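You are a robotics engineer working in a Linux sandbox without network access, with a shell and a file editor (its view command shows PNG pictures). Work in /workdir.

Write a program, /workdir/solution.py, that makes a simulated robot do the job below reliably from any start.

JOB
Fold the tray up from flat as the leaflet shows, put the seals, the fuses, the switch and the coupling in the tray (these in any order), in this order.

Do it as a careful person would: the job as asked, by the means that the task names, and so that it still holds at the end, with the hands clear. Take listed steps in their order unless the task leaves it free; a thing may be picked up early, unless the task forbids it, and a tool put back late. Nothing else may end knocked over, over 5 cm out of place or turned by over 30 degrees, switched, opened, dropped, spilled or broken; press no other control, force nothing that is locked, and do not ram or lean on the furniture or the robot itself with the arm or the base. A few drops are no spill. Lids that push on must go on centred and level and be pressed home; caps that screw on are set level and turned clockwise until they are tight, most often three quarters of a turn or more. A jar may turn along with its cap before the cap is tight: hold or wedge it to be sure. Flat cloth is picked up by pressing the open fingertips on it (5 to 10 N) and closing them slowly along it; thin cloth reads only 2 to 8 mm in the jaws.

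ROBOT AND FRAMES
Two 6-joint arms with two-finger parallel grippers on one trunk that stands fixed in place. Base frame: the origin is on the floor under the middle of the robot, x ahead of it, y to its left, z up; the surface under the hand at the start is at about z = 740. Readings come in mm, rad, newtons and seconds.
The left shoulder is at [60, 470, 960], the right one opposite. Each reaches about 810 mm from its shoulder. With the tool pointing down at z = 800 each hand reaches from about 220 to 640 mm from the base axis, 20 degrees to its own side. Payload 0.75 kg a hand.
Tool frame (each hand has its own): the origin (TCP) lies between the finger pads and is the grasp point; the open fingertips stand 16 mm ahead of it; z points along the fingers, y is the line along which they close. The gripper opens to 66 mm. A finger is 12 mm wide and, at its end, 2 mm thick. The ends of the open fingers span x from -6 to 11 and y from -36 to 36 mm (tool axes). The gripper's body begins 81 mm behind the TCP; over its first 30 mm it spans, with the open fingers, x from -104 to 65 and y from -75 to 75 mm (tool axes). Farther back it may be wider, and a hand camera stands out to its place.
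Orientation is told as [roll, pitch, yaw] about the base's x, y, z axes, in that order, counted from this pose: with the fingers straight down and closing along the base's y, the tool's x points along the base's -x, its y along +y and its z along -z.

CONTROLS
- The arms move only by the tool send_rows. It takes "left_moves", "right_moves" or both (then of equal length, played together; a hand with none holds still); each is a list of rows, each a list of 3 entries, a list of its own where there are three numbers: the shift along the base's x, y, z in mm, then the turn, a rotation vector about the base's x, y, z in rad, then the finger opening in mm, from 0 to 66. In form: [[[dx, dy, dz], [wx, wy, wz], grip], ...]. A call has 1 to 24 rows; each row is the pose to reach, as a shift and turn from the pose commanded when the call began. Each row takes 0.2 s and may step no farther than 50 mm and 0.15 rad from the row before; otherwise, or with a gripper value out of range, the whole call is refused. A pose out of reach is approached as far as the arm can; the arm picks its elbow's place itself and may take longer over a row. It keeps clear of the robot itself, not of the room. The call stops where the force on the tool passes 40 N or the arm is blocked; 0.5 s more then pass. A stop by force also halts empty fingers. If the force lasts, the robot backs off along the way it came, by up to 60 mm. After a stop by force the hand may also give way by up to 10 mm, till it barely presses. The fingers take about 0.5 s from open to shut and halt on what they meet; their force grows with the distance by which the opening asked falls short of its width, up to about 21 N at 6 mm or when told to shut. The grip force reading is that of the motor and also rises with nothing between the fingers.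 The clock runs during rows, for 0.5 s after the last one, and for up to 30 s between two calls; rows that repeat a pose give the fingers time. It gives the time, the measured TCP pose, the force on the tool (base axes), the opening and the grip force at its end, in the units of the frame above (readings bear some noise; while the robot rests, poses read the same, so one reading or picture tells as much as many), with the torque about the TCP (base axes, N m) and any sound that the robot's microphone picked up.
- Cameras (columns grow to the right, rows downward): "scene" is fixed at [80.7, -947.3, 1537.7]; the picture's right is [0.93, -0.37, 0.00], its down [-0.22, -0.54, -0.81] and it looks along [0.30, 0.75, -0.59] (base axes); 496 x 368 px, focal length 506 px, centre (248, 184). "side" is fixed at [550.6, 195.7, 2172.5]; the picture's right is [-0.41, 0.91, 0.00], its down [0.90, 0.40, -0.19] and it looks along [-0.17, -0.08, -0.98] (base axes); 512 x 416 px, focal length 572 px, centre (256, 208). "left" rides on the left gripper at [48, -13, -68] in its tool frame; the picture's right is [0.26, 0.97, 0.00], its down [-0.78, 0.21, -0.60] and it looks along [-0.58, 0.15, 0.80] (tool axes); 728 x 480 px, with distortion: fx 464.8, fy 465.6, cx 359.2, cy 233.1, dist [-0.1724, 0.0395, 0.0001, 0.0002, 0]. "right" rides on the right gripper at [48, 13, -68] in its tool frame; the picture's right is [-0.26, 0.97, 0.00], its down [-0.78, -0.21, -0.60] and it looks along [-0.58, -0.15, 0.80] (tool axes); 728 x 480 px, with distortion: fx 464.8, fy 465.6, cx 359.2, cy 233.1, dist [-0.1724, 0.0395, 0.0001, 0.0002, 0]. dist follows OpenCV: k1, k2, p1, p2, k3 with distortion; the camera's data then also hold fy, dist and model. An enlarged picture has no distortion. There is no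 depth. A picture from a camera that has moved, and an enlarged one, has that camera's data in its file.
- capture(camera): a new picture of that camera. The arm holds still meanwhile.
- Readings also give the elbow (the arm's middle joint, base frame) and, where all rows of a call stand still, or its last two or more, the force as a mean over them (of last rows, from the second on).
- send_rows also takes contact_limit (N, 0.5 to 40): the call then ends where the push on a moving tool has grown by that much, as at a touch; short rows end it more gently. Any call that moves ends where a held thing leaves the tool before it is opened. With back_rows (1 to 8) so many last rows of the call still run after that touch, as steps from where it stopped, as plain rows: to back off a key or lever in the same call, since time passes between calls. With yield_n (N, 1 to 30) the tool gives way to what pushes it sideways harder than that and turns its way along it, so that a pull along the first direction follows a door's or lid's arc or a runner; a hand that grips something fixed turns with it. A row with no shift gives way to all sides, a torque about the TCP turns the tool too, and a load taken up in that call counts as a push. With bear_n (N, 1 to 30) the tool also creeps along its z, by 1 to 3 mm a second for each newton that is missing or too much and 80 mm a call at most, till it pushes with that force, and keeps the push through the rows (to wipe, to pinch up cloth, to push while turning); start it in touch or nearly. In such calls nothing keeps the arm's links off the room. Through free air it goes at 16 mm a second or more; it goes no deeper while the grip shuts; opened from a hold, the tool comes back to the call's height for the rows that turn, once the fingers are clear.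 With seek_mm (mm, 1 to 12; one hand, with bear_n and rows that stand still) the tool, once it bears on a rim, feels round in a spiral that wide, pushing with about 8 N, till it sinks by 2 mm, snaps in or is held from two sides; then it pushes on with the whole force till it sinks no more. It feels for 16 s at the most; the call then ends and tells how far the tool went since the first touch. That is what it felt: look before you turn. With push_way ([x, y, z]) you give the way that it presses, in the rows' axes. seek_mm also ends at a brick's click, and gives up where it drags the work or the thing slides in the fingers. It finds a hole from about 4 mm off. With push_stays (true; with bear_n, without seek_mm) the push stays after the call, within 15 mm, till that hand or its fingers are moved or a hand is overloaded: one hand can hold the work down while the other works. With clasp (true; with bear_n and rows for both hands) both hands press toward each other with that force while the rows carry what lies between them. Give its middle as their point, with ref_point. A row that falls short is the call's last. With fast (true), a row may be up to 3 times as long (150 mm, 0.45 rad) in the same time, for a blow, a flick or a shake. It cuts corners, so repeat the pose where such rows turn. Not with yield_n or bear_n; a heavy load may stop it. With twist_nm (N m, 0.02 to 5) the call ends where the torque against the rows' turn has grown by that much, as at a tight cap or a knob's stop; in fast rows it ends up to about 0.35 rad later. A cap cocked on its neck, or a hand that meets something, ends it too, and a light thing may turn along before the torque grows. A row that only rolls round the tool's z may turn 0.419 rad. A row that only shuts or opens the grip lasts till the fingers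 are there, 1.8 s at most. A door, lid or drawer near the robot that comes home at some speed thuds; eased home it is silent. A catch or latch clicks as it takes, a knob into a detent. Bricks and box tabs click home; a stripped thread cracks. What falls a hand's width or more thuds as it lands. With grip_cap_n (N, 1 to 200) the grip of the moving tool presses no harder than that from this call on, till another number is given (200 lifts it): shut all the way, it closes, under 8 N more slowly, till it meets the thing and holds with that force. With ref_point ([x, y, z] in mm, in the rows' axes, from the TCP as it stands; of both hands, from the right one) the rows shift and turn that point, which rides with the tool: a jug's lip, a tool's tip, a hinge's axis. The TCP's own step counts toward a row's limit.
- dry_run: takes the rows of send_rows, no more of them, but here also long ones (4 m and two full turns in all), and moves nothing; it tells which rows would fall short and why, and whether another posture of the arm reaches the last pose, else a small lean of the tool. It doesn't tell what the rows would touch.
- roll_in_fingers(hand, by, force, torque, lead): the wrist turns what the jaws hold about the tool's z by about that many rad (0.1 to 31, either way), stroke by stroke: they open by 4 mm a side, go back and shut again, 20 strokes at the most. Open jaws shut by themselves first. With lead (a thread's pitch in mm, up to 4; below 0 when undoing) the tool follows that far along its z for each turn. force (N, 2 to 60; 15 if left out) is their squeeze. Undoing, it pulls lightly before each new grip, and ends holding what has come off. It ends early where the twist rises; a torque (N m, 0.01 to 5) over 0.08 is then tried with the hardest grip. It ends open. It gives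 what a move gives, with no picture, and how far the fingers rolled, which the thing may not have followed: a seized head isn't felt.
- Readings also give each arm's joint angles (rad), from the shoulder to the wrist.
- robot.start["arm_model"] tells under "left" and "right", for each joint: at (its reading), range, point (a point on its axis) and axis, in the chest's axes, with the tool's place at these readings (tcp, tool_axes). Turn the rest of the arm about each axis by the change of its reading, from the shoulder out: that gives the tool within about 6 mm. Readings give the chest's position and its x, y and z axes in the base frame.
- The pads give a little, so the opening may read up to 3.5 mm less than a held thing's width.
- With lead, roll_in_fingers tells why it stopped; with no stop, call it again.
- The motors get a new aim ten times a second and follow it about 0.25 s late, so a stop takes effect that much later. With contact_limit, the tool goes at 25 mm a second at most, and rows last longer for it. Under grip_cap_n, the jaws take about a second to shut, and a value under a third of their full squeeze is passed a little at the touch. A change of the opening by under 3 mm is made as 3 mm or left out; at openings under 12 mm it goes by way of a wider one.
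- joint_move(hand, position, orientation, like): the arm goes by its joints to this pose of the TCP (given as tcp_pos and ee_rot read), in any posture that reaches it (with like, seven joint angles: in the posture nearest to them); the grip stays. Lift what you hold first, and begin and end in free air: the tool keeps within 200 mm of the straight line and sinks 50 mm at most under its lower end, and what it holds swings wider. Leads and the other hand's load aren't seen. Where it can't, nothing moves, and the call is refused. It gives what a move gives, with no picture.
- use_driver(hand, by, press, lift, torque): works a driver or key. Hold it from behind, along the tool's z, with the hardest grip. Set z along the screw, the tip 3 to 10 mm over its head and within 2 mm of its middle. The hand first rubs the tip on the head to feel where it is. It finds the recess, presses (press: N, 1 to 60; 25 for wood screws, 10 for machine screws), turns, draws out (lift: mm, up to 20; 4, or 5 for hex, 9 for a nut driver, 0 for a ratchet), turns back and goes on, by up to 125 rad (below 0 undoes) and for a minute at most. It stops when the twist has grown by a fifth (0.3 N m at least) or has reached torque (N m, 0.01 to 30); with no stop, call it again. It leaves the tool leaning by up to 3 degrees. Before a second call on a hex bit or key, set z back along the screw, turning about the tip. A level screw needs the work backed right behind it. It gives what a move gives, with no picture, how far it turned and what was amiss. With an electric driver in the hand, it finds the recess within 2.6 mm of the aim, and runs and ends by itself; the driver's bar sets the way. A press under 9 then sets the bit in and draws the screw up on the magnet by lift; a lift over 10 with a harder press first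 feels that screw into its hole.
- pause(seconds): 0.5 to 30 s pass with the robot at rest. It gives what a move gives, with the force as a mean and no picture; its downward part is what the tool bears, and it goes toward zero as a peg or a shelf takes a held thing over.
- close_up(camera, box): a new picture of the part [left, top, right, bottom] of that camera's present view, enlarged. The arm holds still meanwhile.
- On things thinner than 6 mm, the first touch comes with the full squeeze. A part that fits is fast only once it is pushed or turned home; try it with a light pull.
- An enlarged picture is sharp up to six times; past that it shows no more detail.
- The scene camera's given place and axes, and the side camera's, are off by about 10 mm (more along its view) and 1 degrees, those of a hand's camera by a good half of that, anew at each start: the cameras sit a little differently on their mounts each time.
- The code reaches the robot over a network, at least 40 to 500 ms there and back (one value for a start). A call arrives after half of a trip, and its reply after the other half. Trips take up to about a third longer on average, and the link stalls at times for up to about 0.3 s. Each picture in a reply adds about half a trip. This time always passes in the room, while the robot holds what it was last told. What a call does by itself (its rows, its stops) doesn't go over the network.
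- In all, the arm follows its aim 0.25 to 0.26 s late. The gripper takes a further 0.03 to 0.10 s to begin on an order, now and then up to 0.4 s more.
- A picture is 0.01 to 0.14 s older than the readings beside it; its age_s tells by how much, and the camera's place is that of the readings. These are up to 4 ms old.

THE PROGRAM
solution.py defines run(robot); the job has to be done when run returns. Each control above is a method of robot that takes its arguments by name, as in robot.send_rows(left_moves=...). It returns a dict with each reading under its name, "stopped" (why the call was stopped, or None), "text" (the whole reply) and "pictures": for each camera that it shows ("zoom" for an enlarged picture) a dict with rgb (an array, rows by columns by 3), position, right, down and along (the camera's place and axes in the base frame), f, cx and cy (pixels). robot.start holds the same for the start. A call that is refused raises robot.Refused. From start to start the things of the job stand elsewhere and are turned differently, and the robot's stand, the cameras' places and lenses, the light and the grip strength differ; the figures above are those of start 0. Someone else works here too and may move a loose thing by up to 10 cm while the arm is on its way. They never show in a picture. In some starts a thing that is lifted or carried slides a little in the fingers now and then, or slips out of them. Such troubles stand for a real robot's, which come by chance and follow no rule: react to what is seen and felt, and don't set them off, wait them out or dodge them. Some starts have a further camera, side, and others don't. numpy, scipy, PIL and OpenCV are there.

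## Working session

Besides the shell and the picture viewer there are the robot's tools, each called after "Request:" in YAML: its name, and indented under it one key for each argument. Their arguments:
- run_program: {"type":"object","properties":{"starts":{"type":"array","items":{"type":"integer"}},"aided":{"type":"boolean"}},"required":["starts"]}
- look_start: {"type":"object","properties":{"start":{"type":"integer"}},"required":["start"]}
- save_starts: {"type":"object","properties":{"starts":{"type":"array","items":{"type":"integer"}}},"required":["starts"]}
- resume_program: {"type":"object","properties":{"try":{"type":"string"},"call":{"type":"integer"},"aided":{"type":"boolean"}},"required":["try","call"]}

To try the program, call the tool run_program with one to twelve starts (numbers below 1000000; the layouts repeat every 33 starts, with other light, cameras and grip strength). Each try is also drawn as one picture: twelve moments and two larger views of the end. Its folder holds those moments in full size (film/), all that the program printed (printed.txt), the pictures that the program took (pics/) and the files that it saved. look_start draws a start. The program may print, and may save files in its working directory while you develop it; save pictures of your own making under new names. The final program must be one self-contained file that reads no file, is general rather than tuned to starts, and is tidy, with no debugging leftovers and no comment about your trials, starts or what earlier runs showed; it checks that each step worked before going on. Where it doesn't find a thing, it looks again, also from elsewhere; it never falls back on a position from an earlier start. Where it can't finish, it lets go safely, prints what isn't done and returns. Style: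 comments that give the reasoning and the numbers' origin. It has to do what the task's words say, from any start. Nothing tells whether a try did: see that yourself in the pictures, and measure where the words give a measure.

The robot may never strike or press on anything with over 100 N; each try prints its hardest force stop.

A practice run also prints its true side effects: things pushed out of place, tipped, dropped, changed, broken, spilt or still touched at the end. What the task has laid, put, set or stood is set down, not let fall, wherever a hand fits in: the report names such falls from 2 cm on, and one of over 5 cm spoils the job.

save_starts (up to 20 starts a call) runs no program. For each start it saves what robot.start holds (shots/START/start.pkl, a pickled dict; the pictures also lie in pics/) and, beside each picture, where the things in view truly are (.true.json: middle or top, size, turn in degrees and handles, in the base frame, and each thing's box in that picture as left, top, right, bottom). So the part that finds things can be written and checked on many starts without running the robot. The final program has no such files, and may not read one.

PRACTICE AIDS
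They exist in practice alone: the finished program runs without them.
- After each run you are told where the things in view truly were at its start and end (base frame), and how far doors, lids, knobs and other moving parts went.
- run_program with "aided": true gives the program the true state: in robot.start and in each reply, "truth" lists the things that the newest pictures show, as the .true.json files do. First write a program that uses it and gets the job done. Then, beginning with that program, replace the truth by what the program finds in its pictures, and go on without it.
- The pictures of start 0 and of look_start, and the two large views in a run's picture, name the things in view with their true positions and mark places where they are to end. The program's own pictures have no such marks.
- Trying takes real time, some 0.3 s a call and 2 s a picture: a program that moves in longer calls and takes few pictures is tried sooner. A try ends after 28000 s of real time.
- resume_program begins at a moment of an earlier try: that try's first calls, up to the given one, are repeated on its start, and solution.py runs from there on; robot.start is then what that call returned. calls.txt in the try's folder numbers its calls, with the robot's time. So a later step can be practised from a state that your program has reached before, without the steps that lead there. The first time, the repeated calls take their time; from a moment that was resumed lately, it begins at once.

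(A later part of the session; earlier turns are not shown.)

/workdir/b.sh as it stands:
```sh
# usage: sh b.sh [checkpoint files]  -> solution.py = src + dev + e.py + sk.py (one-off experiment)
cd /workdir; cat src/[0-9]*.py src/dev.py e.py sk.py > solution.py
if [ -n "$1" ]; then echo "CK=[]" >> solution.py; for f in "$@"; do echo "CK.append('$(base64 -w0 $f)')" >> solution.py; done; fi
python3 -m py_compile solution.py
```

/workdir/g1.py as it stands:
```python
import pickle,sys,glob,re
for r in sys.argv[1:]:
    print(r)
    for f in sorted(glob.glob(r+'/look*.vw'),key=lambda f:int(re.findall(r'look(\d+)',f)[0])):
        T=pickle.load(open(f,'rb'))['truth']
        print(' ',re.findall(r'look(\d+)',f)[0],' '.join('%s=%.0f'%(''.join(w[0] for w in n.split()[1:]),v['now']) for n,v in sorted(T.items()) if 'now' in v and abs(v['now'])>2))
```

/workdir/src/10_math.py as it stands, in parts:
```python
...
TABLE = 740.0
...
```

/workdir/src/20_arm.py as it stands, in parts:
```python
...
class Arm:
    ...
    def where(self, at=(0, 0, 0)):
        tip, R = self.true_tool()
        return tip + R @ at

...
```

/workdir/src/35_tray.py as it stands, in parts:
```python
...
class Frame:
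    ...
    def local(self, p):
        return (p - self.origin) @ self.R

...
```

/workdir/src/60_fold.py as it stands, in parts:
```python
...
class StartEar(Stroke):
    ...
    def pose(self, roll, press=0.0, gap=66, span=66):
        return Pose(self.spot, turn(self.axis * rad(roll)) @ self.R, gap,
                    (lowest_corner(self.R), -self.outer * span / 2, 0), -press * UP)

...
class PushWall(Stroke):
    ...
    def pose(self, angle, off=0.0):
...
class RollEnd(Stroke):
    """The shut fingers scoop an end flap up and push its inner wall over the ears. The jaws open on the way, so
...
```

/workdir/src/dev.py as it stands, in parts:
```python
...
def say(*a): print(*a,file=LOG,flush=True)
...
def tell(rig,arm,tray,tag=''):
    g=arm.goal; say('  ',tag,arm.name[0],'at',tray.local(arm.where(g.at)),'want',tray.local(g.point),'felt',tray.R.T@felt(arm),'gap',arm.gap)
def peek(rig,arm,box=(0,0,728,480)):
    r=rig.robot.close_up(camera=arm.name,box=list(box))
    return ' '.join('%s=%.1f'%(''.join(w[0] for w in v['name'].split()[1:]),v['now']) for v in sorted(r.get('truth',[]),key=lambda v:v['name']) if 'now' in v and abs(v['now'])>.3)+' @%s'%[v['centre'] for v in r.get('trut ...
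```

```bash
cd /workdir && python3 g1.py runs/065_start35 runs/065_start36 runs/065_start57 runs/065_start37 runs/065_start59 runs/054_start53 runs/053_start1 | cut -c1-140 | awk 'NF<2 || ($0!~/wt=/ && $0~/bw=.*fw=/)'; cat src/35_tray.py | sed -n 1,60p
```

```text
runs/065_start35
  168 bw=21 fw=84 lfe=-15 rbe=14 rfe=-15
  189 bw=80 fw=84 lbe=-18 lfe=-15 rbe=-18 rfe=-15
  216 bw=80 fw=82 lbe=-18 lfe=-15 rbe=-18 rfe=79
  246 bw=78 fw=82 lbe=-18 lfe=-15 rbe=81 rfe=79
  275 bw=78 fw=80 lbe=-18 lfe=80 rbe=81 rfe=79
  302 bw=77 fw=80 lbe=81 lfe=80 rbe=81 rfe=79
  324 bw=80 fw=80 lbe=81 lfe=80 rbe=81 rfe=79 row=6
  346 bw=80 fw=80 lbe=81 lfe=80 rbe=80 rfe=78 row=14
runs/065_start36
  190 bw=87 fw=20 lbe=-29 rbe=-29 rfe=14
  211 bw=87 fw=82 lbe=-29 lfe=-22 rbe=-29 rfe=-22
  239 bw=87 fw=82 lbe=81 lfe=-22 rbe=-29 rfe=-22
  267 bw=87 fw=80 lbe=81 lfe=82 rbe=-29 rfe=-22
  297 bw=81 fw=80 lbe=81 lfe=82 rbe=79 rfe=-22
  324 bw=81 fw=76 lbe=81 lfe=82 rbe=79 rfe=81
  350 bw=82 fw=82 lbe=81 lfe=82 low=12 rbe=79 rfe=81
runs/065_start57
  191 bw=89 fw=21 lbe=-31 lfe=10 rbe=-33
  227 bw=88 fw=60 lbe=-31 lfe=10 rbe=-33
  244 bw=88 fw=65 lbe=-30 lfe=8 rbe=-33
  263 bw=88 fw=79 lbe=-30 lfe=-11 rbe=-33 rfe=-12
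  283 bw=88 fw=86 lbe=-30 lfe=-27 rbe=-33 rfe=-27
  302 bw=88 fw=86 lbe=-30 lfe=-27 rbe=-33 rfe=-27
  332 bw=82 fw=86 lbe=78 lfe=-27 rbe=-33 rfe=-27
  360 bw=82 fw=81 lbe=78 lfe=81 rbe=-33 rfe=-27
  387 bw=76 fw=81 lbe=78 lfe=81 rbe=79 rfe=-27
  417 bw=76 fw=78 lbe=78 lfe=81 rbe=78 rfe=81
  444 bw=78 fw=86 lbe=78 lfe=80 low=13 rbe=78 rfe=81
runs/065_start37
  200 bw=86 fw=22 lbe=-29 rbe=-28 rfe=14
  218 bw=86 fw=63 lbe=-29 rbe=-28 rfe=7
  272 bw=86 fw=86 lbe=-29 lfe=-33 rbe=-28 rfe=-33
  321 bw=86 fw=86 lbe=-28 lfe=-33 rbe=-28 rfe=-33
  349 bw=84 fw=86 lbe=80 lfe=-33 rbe=-28 rfe=-33
  379 bw=84 fw=85 lbe=80 lfe=81 rbe=-28 rfe=-33
  406 bw=80 fw=85 lbe=80 lfe=81 rbe=79 rfe=-33
  436 bw=80 fw=84 lbe=80 lfe=81 rbe=79 rfe=80
  461 bw=82 fw=87 lbe=80 lfe=80 low=14 rbe=79 rfe=80
runs/065_start59
  187 bw=86 fw=21 lbe=-19 lfe=12 rbe=-19
  207 bw=86 fw=78 lbe=-19 lfe=-7 rbe=-19 rfe=-10
  227 bw=86 fw=86 lbe=-19 lfe=-28 rbe=-19 rfe=-28
  254 bw=83 fw=86 lbe=80 lfe=-28 rbe=-19 rfe=-28
  284 bw=83 fw=85 lbe=80 lfe=82 rbe=-19 rfe=-28
  311 bw=79 fw=85 lbe=80 lfe=82 rbe=80 rfe=-28
  342 bw=79 fw=86 lbe=80 lfe=82 rbe=80 rfe=81
  364 bw=81 fw=87 lbe=80 lfe=82 low=14 rbe=80 rfe=81
runs/054_start53
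  164 bw=88 fw=20 lbe=-30 lfe=10 rbe=-31
  183 bw=88 fw=86 lbe=-30 lfe=-36 rbe=-31 rfe=-36
  210 bw=85 fw=86 lbe=80 lfe=-36 rbe=-31 rfe=-36
  238 bw=85 fw=83 lbe=80 lfe=81 rbe=-31 rfe=-36
  268 bw=80 fw=83 lbe=80 lfe=81 rbe=80 rfe=-36
  295 bw=80 fw=81 lbe=80 lfe=81 rbe=80 rfe=81
  322 bw=82 fw=86 lbe=80 lfe=81 low=15 rbe=80 rfe=81
runs/053_start1
  180 bw=86 fw=20 lbe=-16 lfe=14 rbe=-16
  198 bw=86 fw=62 lbe=-16 lfe=8 rbe=-16
  236 bw=86 fw=87 lbe=-16 lfe=-37 rbe=-16 rfe=-37
  255 bw=86 fw=87 lbe=-16 lfe=-37 rbe=-16 rfe=-37
  285 bw=84 fw=87 lbe=81 lfe=-37 rbe=-16 rfe=-37
  314 bw=84 fw=86 lbe=81 lfe=81 rbe=-16 rfe=-37
  344 bw=83 fw=86 lbe=81 lfe=81 rbe=79 rfe=-37
  371 bw=83 fw=84 lbe=81 lfe=81 rbe=79 rfe=81
  398 bw=84 fw=88 lbe=80 lfe=81 low=14 rbe=79 rfe=81
# ---------------------------------------------------------------- the tray

# Tray frame: origin on the bench under the middle of the floor, y along the tray, x across it, away
# from the robot. Sizes are measured in rectified pictures of the flat blank.
CARD = 3.0
HALF_WIDTH, HALF_LENGTH, WALL_EDGE = 66.5, 108.2, 119.3
EAR_CREASE, TOP_CREASE, INNER_CREASE, INNER_EDGE = 105.0, 161.4, 168.2, 219.0
SIGNS = (1, -1)

# Each panel: the panel that it hangs on, a point of the crease, and the way out from it when flat.
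CREASES = {}
for s in SIGNS:
    CREASES["wall", s] = None, vec(s * HALF_WIDTH, 0, CARD / 2), vec(s, 0, 0)
    CREASES["outer", s] = None, vec(0, s * HALF_LENGTH, CARD / 2), vec(0, s, 0)
    CREASES["top", s] = ("outer", s), vec(0, s * TOP_CREASE, CARD / 2), vec(0, s, 0)
    CREASES["inner", s] = ("top", s), vec(0, s * INNER_CREASE, CARD / 2), vec(0, s, 0)
    for end in SIGNS:
        CREASES["ear", s, end] = ("wall", s), vec(0, end * EAR_CREASE, CARD / 2), vec(0, end, 0)

# The panels' corners in the flat blank.
SHAPES = {None: vec((66.5, -108.2), (66.5, 108.2), (-66.5, 108.2), (-66.5, -108.2))}
for s in SIGNS:
    SHAPES["wall", s] = vec((66.5, -105.5), (119.3, -105.5), (119.3, 105.5), (66.5, 105.5)) * (s, 1)
    SHAPES["outer", s] = vec((68, 108.2), (68, 161.4), (-68, 161.4), (-68, 108.2)) * (1, s)
    SHAPES["top", s] = vec((64, 161.4), (64, 168.2), (-64, 168.2), (-64, 161.4)) * (1, s)
    SHAPES["inner", s] = vec((64, 168.2), (61, 219), (-61, 219), (-64, 168.2)) * (1, s)
    for end in SIGNS:
        SHAPES["ear", s, end] = vec((117.3, 105), (114.8, 142.3), (101.6, 167.4), (73.5, 167.4), (69.8, 163.5), (69.8, 105)) * (s, end)
RIMS = {name: np.array([(*(a + (b - a) * t), CARD / 2) for a, b in zip(corners, np.roll(corners, -1, 0))
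                        for t in np.arange(0, 1, 14 / max(14, norm(b - a)))]) for name, corners in SHAPES.items()}


def end_folds(end, top):
    """The angles of an end that is rolled over its ears."""
    return {("outer", end): 90, ("top", end): top, ("inner", end): 179 - top, ("ear", 1, end): 90, ("ear", -1, end): 90}


CAUGHT, HOME = 73, 85  # the angle of its top crease before and after the tabs click into their slots


class Frame:
    """The tray's place on the bench, and the angle by which each panel is folded."""

    def __init__(self, x, y, yaw, folds=None):
        self.numbers, self.yaw = vec(x, y, yaw), yaw
        self.origin, self.R = vec(x, y, TABLE), rot_z(yaw)
        self.folds = dict(folds or dict.fromkeys(CREASES, 0.0))
        self.known = {None: (self.R, self.origin)}

    def at(self, *p):
        return self.origin + np.asarray(p[0] if len(p) == 1 else p, float) @ self.R.T

    def way(self, *v):
        return np.asarray(v[0] if len(v) == 1 else v, float) @ self.R.T

    def local(self, p):
        return (p - self.origin) @ self.R

    def moved(self, x, y, yaw):
        return Frame(*self.numbers + (x, y, yaw), self.folds)
```

```bash
cd /workdir && cat > sk.py <<'E'
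def setup(job):
    job.UNTIL=1
    w0=RollEnd.work
    def roll(self, rig, hold):
        arm = self.arm; say('opt',self.lean,self.tilt,self.flip,'hold',self.tray.local(hold.pose.point),hold.pose.R[:,2])
        m0=rig.move
        def move(ways,*a,**k):
            try: m0(ways,*a,**k)
            finally:
                if arm in ways and arm.where()[2]<TABLE+110: tell(rig,arm,self.tray,rig.robot.n); say('       ',' '.join(x for x in peek(rig,arm).split() if x[0]!='r'))
        rig.move=move
        w0(self,rig,hold)
        raise Stop
    RollEnd.work=roll
E
sh b.sh runs/065_start36/ck350.pk
```

```text
(no output)
```

Request:
resume_program:
  try: "065_start36"
  call: 350
  aided: true

```text
start 36: the program ran to its end; ended at 897 s after 39 calls; force stops 0; side effects: spares left side is still touched; spares left inner is still touched; picture: runs/068_start36/film.png
truly, at the start (base frame, mm): tray middle [451.0, -90.0, 741.0], turned -106.0 degrees; seals middle [513.0, 277.0, 751.0], turned 57.0 degrees; tray inside top [455.0, -91.0, 743.0], turned -106.0 degrees; fuses middle [546.0, -434.0, 750.0], turned -100.0 degrees; switch middle [628.0, 232.0, 752.0], turned 50.0 degrees; coupling middle [542.0, -265.0, 755.0], turned 1.0 degrees; tray left front ear middle [401.0, 65.0, 741.0], turned to 0.0 degrees (shut 90.0, open 0.0); tray front wall middle [362.0, -63.0, 741.0], turned to 0.0 degrees (shut 90.0, open 0.0); tray left outer wall middle [489.0, 40.0, 741.0], turned to 0.0 degrees (shut 90.0, open 0.0); tray left wall top middle [497.0, 69.0, 741.0], turned to 0.0 degrees (shut 90.0, open 0.0); tray left inner wall middle [506.0, 97.0, 741.0], turned to 0.0 degrees (shut 90.0, open 0.0); tray right front ear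 middle [325.0, -193.0, 741.0], turned to 0.0 degrees (shut 90.0, open 0.0); tray right outer wall middle [413.0, -219.0, 741.0], turned to 0.0 degrees (shut 90.0, open 0.0); tray right wall top middle [404.0, -248.0, 741.0], turned to 0.0 degrees (shut 90.0, open 0.0); tray right inner wall middle [396.0, -276.0, 741.0], turned to 0.0 degrees (shut 90.0, open 0.0); tray left back ear middle [577.0, 14.0, 741.0], turned to 0.0 degrees (shut 90.0, open 0.0)
truly, at the end (base frame, mm): tray middle [386.0, 8.0, 813.0], turned -93.0 degrees; seals middle [513.0, 277.0, 751.0], turned 57.0 degrees; tray inside top [390.0, 8.0, 814.0], turned -93.0 degrees; fuses middle [546.0, -434.0, 750.0], turned -100.0 degrees; switch middle [628.0, 232.0, 752.0], turned 50.0 degrees; coupling middle [467.0, -404.0, 755.0], turned 1.0 degrees; tray left wall top middle [390.0, 113.0, 866.0], turned to 59.5 degrees (shut 90.0, open 0.0); tray left inner wall middle [390.0, 110.0, 842.0], turned to 120.0 degrees (shut 90.0, open 0.0); tray left outer wall middle [390.0, 116.0, 838.0], turned to 90.5 degrees (shut 90.0, open 0.0); tray left back ear middle [430.0, 111.0, 841.0], turned to 90.0 degrees (shut 90.0, open 0.0); tray left front ear middle [350.0, 115.0, 839.0], turned to 90.0 degrees (shut 90.0, open 0.0); tray right back ear middle [421.0, -104.0, 843.0], turned to 78.8 degrees (shut 90.0, open 0.0); tray back wall middle [455.0, 5.0, 840.0], turned to 83.5 degrees (shut 90.0, open 0.0); tray right front ear middle [340.0, -99.0, 841.0], turned to 80.5 degrees (shut 90.0, open 0.0); tray front wall middle [316.0, 11.0, 838.0], turned to 83.3 degrees (shut 90.0, open 0.0); tray right outer wall middle [380.0, -127.0, 814.0], turned to 0.9 degrees (shut 90.0, open 0.0)
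truly, parts that move: tray left front ear turns from 90 (shut) to 0 (open) degrees: 0 at the start, 0 to 102 on the way, 90 at the end; tray front wall turns from 90 (shut) to 0 (open) degrees: 0 at the start, 0 to 83.4 on the way, 83.3 at the end; tray left outer wall turns from 90 (shut) to 0 (open) degrees: 0 at the start, 0 to 92.2 on the way, 90.5 at the end; tray left wall top turns from 90 (shut) to 0 (open) degrees: 0 at the start, -1.5 to 62.3 on the way, 59.5 at the end; tray left inner wall turns from 90 (shut) to 0 (open) degrees: 0 at the start, -1.7 to 121.4 on the way, 120 at the end; tray right front ear turns from 90 (shut) to 0 (open) degrees: 0 at the start, 0 to 80.9 on the way, 80.5 at the end; tray right outer wall turns from 90 (shut) to 0 (open) degrees: 0 at the start, 0 to 2 on the way, 0.9 at the end; tray right wall top turns from 90 (shut) to 0 (open) degrees: 0 at the start, 0 to 0.5 on the way, 0.5 at the end
```

```bash
cd /workdir; cat $(ls -d runs/* | tail -1)/log.txt | cut -c1-220
```

```text
350 roll an end wall over the ears l 8
opt 0.75 0 -1 hold [ -0. -40.   3.] [ 0.   0.4 -0.9]
   355 l at [  3.7 211.8   5.6] want [ -0.  201.    7.5] felt [  6.2 -15.2  -5.2] gap 0.0
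        bw=82.2 fw=82.1 lbe=80.5 liw=-1.7 low=12.0 lwt=-1.5 @[[389.0, 6.0, 741.0]]
   358 l at [ 0.1 81.9 84. ] want [-0.  82.3 84.9] felt [ 0.9 -4.1 -0.5] gap 47.4
        bw=81.2 fw=80.2 lbe=103.7 lfe=102.0 liw=12.6 low=92.2 lwt=28.0 @[[389.0, 6.0, 741.0]]
   360 l at [  8.5 100.9  25.2] want [  4.  104.6  15.5] felt [ 0.8  0.  -6.7] gap 14.2
        bw=82.3 fw=82.2 lbe=89.5 lfe=89.6 liw=114.0 low=89.6 lwt=56.0 @[[389.0, 6.0, 741.0]]
   364 l at [  8.4 103.7  24.9] want [  4.  104.6  15.5] felt [-0.1 -0.  -1.9] gap 8.4
        bw=83.1 fw=83.1 lbe=90.0 lfe=90.0 liw=119.8 low=90.5 lwt=59.6 @[[388.0, 5.0, 743.0]]
   366 l at [  1.2 111.7  55. ] want [ -0.  109.3  54.7] felt [-3.6  3.3  1.8] gap 8.4
        bw=83.1 fw=83.1 lbe=90.0 lfe=90.0 liw=119.5 low=90.5 lwt=60.0 @[[384.0, 10.0, 742.0]]
   368 l at [  0.5 111.   54.6] want [ -0.  109.3  54.7] felt [ 0.1 -1.4 -5.3] gap 8.8
        bw=83.2 fw=83.2 lbe=90.0 lfe=90.0 liw=118.8 low=90.5 lwt=60.8 @[[384.0, 9.0, 741.0]]
   370 l at [  0.5 110.2  54.7] want [ -0.  109.3  54.7] felt [-0.8  0.1  2.3] gap 9.6
        bw=83.3 fw=83.2 lbe=90.0 lfe=90.0 liw=118.4 low=90.5 lwt=61.1 @[[384.0, 9.0, 741.0]]
   372 l at [  0.9 110.1  54.6] want [ -0.  109.3  54.7] felt [-0.2 -1.   0.4] gap 11.7
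        bw=83.3 fw=83.3 lbe=90.0 lfe=90.0 liw=118.1 low=90.5 lwt=61.4 @[[384.0, 9.0, 741.0]]
   374 l at [  0.9 109.4  54.4] want [ -0.  109.3  54.7] felt [ 1.4 -2.3  0.3] gap 13.9
        bw=83.3 fw=83.3 lbe=90.0 lfe=90.0 liw=117.8 low=90.5 lwt=61.8 @[[384.0, 8.0, 741.0]]
   376 l at [  1.2 109.6  54.4] want [ -0.  109.3  54.7] felt [-0.9 -0.8  4.3] gap 16.2
        bw=83.4 fw=83.4 lbe=90.0 lfe=90.0 liw=117.4 low=90.5 lwt=62.3 @[[384.0, 8.0, 741.0]]
   378 l at [  6.6 109.6  25.9] want [  5.1 109.8  22.9] felt [ 1.5 -0.7 -4.3] gap 32.7
        bw=83.4 fw=83.1 lbe=89.4 lfe=89.4 liw=108.4 low=88.8 lwt=49.9 @[[386.0, 16.0, 742.0]]
   380 l at [  5.5 109.4  96.8] want [  5.1 109.8  97.9] felt [ 0.6 -0.1 -4. ] gap 32.5
        bw=83.4 fw=83.1 lbe=89.2 lfe=89.1 liw=100.0 low=87.4 lwt=46.7 @[[386.0, 29.0, 789.0]]
   382 l at [  1.2 105.3  65.4] want [  1.2 104.9  65.2] felt [  3.2  -3.3 -14.6] gap 9.2
        bw=83.5 fw=83.2 lbe=90.0 lfe=90.0 liw=121.0 low=90.5 lwt=56.8 @[[384.0, 9.0, 771.0]]
   384 l at [ -6.3 114.4  31.8] want [  1.2 104.9  57.2] felt [-2.2  2.6 -2.2] gap 8.2
        bw=83.5 fw=83.3 lbe=90.0 lfe=90.0 liw=119.1 low=90.5 lwt=60.5 @[[377.0, 17.0, 743.0]]
   386 l at [  1.8 105.8  63.4] want [  1.2 104.9  65.2] felt [-1.6  0.9 11.7] gap 8.2
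        bw=83.5 fw=83.3 lbe=90.0 lfe=90.0 liw=119.9 low=90.5 lwt=59.5 @[[386.0, 8.0, 776.0]]
   388 l at [  1.6 106.1 100. ] want [  1.2 104.9 102.2] felt [-1.4  1.2 12.1] gap 8.2
        bw=83.5 fw=83.3 lbe=90.0 lfe=90.0 liw=120.0 low=90.5 lwt=59.5 @[[386.0, 8.0, 812.0]]
undone ['fold the tray', 'put the switch in the tray', 'put the seals in the tray', 'put the fuses in the tray', 'put the coupling in the tray'] calls 389 t 896 real 122
```

```bash
cd /workdir && cp -r src src_ctx9 && cat ed.py && sed -n 60,99p src/35_tray.py && cat src/25_room.py
```

```text
def sub(f,*pairs):
    f=f if f.startswith('/') else '/workdir/src/'+f
    s=open(f).read()
    for a,b in zip(pairs[::2],pairs[1::2]):
        assert a in s,(f,a[:70]); s=s.replace(a,b)
    open(f,'w').write(s)
def between(f,a,b,new):
    f=f if f.startswith('/') else '/workdir/src/'+f
    s=open(f).read(); i=s.index(a); j=s.index(b,i) if b else len(s)
    open(f,'w').write(s[:i]+new+s[j:])
        return Frame(*self.numbers + (x, y, yaw), self.folds)

    def folded(self, degrees):
        return Frame(*self.numbers, {**self.folds, **{panel: rad(a) for panel, a in degrees.items()}})

    def angle(self, *name):
        return deg(self.folds[name])

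    def shut(self, end):
        return self.angle("outer", end) > STANDING and self.angle("top", end) + self.angle("inner", end) > 170

    def distance(self, other):
        """How unlike two trays are, a degree counting as a millimetre."""
        return (norm(self.origin - other.origin) + deg(abs(self.yaw - other.yaw))
                + sum(abs(self.angle(*name) - other.angle(*name)) for name in CREASES))

    def panel(self, name):
        """Turn and shift that take a panel from the flat blank to its place in the base frame."""
        if name not in self.known:
            parent, crease, out = CREASES[name]
            R, shift = self.panel(parent)
            fold = turn(vec(out[1], -out[0], 0) * self.folds[name])
            self.known[name] = R @ fold, shift + R @ (crease - fold @ crease)
        return self.known[name]

    def panels(self):
        return tuple(map(np.array, zip(*map(self.panel, SHAPES))))

    def on(self, name, *p):
        """Where a point of the flat blank is now."""
        R, shift = self.panel(name)
        return shift + np.asarray(p[0] if len(p) == 1 else p, float) @ R.T

    def hand(self, along, x_hint):
        return tool_axes(self.way(along), self.way(x_hint))

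    def card_points(self, changes=({},)):
        """Points along the rims of all panels that stand off the bench, as the tray goes through these changes."""
        points = np.vstack([self.folded(change).on(name, RIMS[name]) for change in changes for name in CREASES])
        return points[points[:, 2] > TABLE + 8]
# ---------------------------------------------------------------- clearance

# A hand as balls (x, y, z, radius; tool axes from the fingertips): the rail, the bracket that stands
# out to x = -104, the hand camera, the body up to the wrist.
HAND_BALLS = np.array([(0, y, -113, 20) for y in (-57, -28, 28, 57)]
                      + [(-85, 0, -122, 28), (-45, 0, -122, 28), (48, 0, -100, 24),
                         (0, 0, -140, 42), (0, 0, -180, 35), (0, 0, -216, 35)], float)
DECK = vec(182, 835)  # the robot's own deck reaches to this x and z


def arm_balls(arm, q, gap, errors=None):
    """Middles and radii of balls that fill a hand and its forearm; the first six are the fingers."""
    tip, R = arm.true_tool(q, errors)
    fingers = [(3, s * (gap / 2 + 0.2 * d), -d, 5 + 0.2 * d) for s in (1, -1) for d in (25, 50, 75)]
    balls = np.vstack([fingers, HAND_BALLS])
    middles = tip + balls[:, :3] @ R.T
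    elbow = arm.shoulder + rot_z(-arm.side * q[0]) @ rot_y(q[1]) @ ELBOW
    forearm = middles[-1] + np.outer((0.2, 0.4, 0.6, 0.8), elbow - middles[-1])
    return np.vstack([middles, forearm]), np.r_[balls[:, 3], [32] * 4]


def ball_gap(a, b):
    return (norm(a[0][:, None] - b[0], axis=2) - a[1][:, None] - b[1]).min()


def deck_gap(balls):
    middles, radii = balls
    return (np.hypot(np.maximum(middles[:, 0] - DECK[0], 0), np.maximum(middles[:, 2] - DECK[1], 0)) - radii).min()


class Room:
    """What the hands keep clear of: bench, deck, leaflet and the loose parts."""

    def __init__(self):
        self.leaflet = None   # middle of its lower edge, and its axes: along that edge, up the sheet, out of it
        self.parts = []
        self.card = np.zeros((1, 3))   # points on what stands up of the tray, for the ways between strokes

    def gap(self, balls):
        middles, radii = balls
        gaps = [middles[6:, 2] - radii[6:] - TABLE, deck_gap(balls)]
        if self.leaflet is not None:
            p = (middles - self.leaflet[0]) @ self.leaflet[1]
            gaps.append(norm(p - np.clip(p, (-210, 0, -150), (210, 297, 0)), axis=1) - radii)
        gaps += [part.distance(middles) - radii for part in self.parts]
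        return min(g.min() for g in gaps)
```

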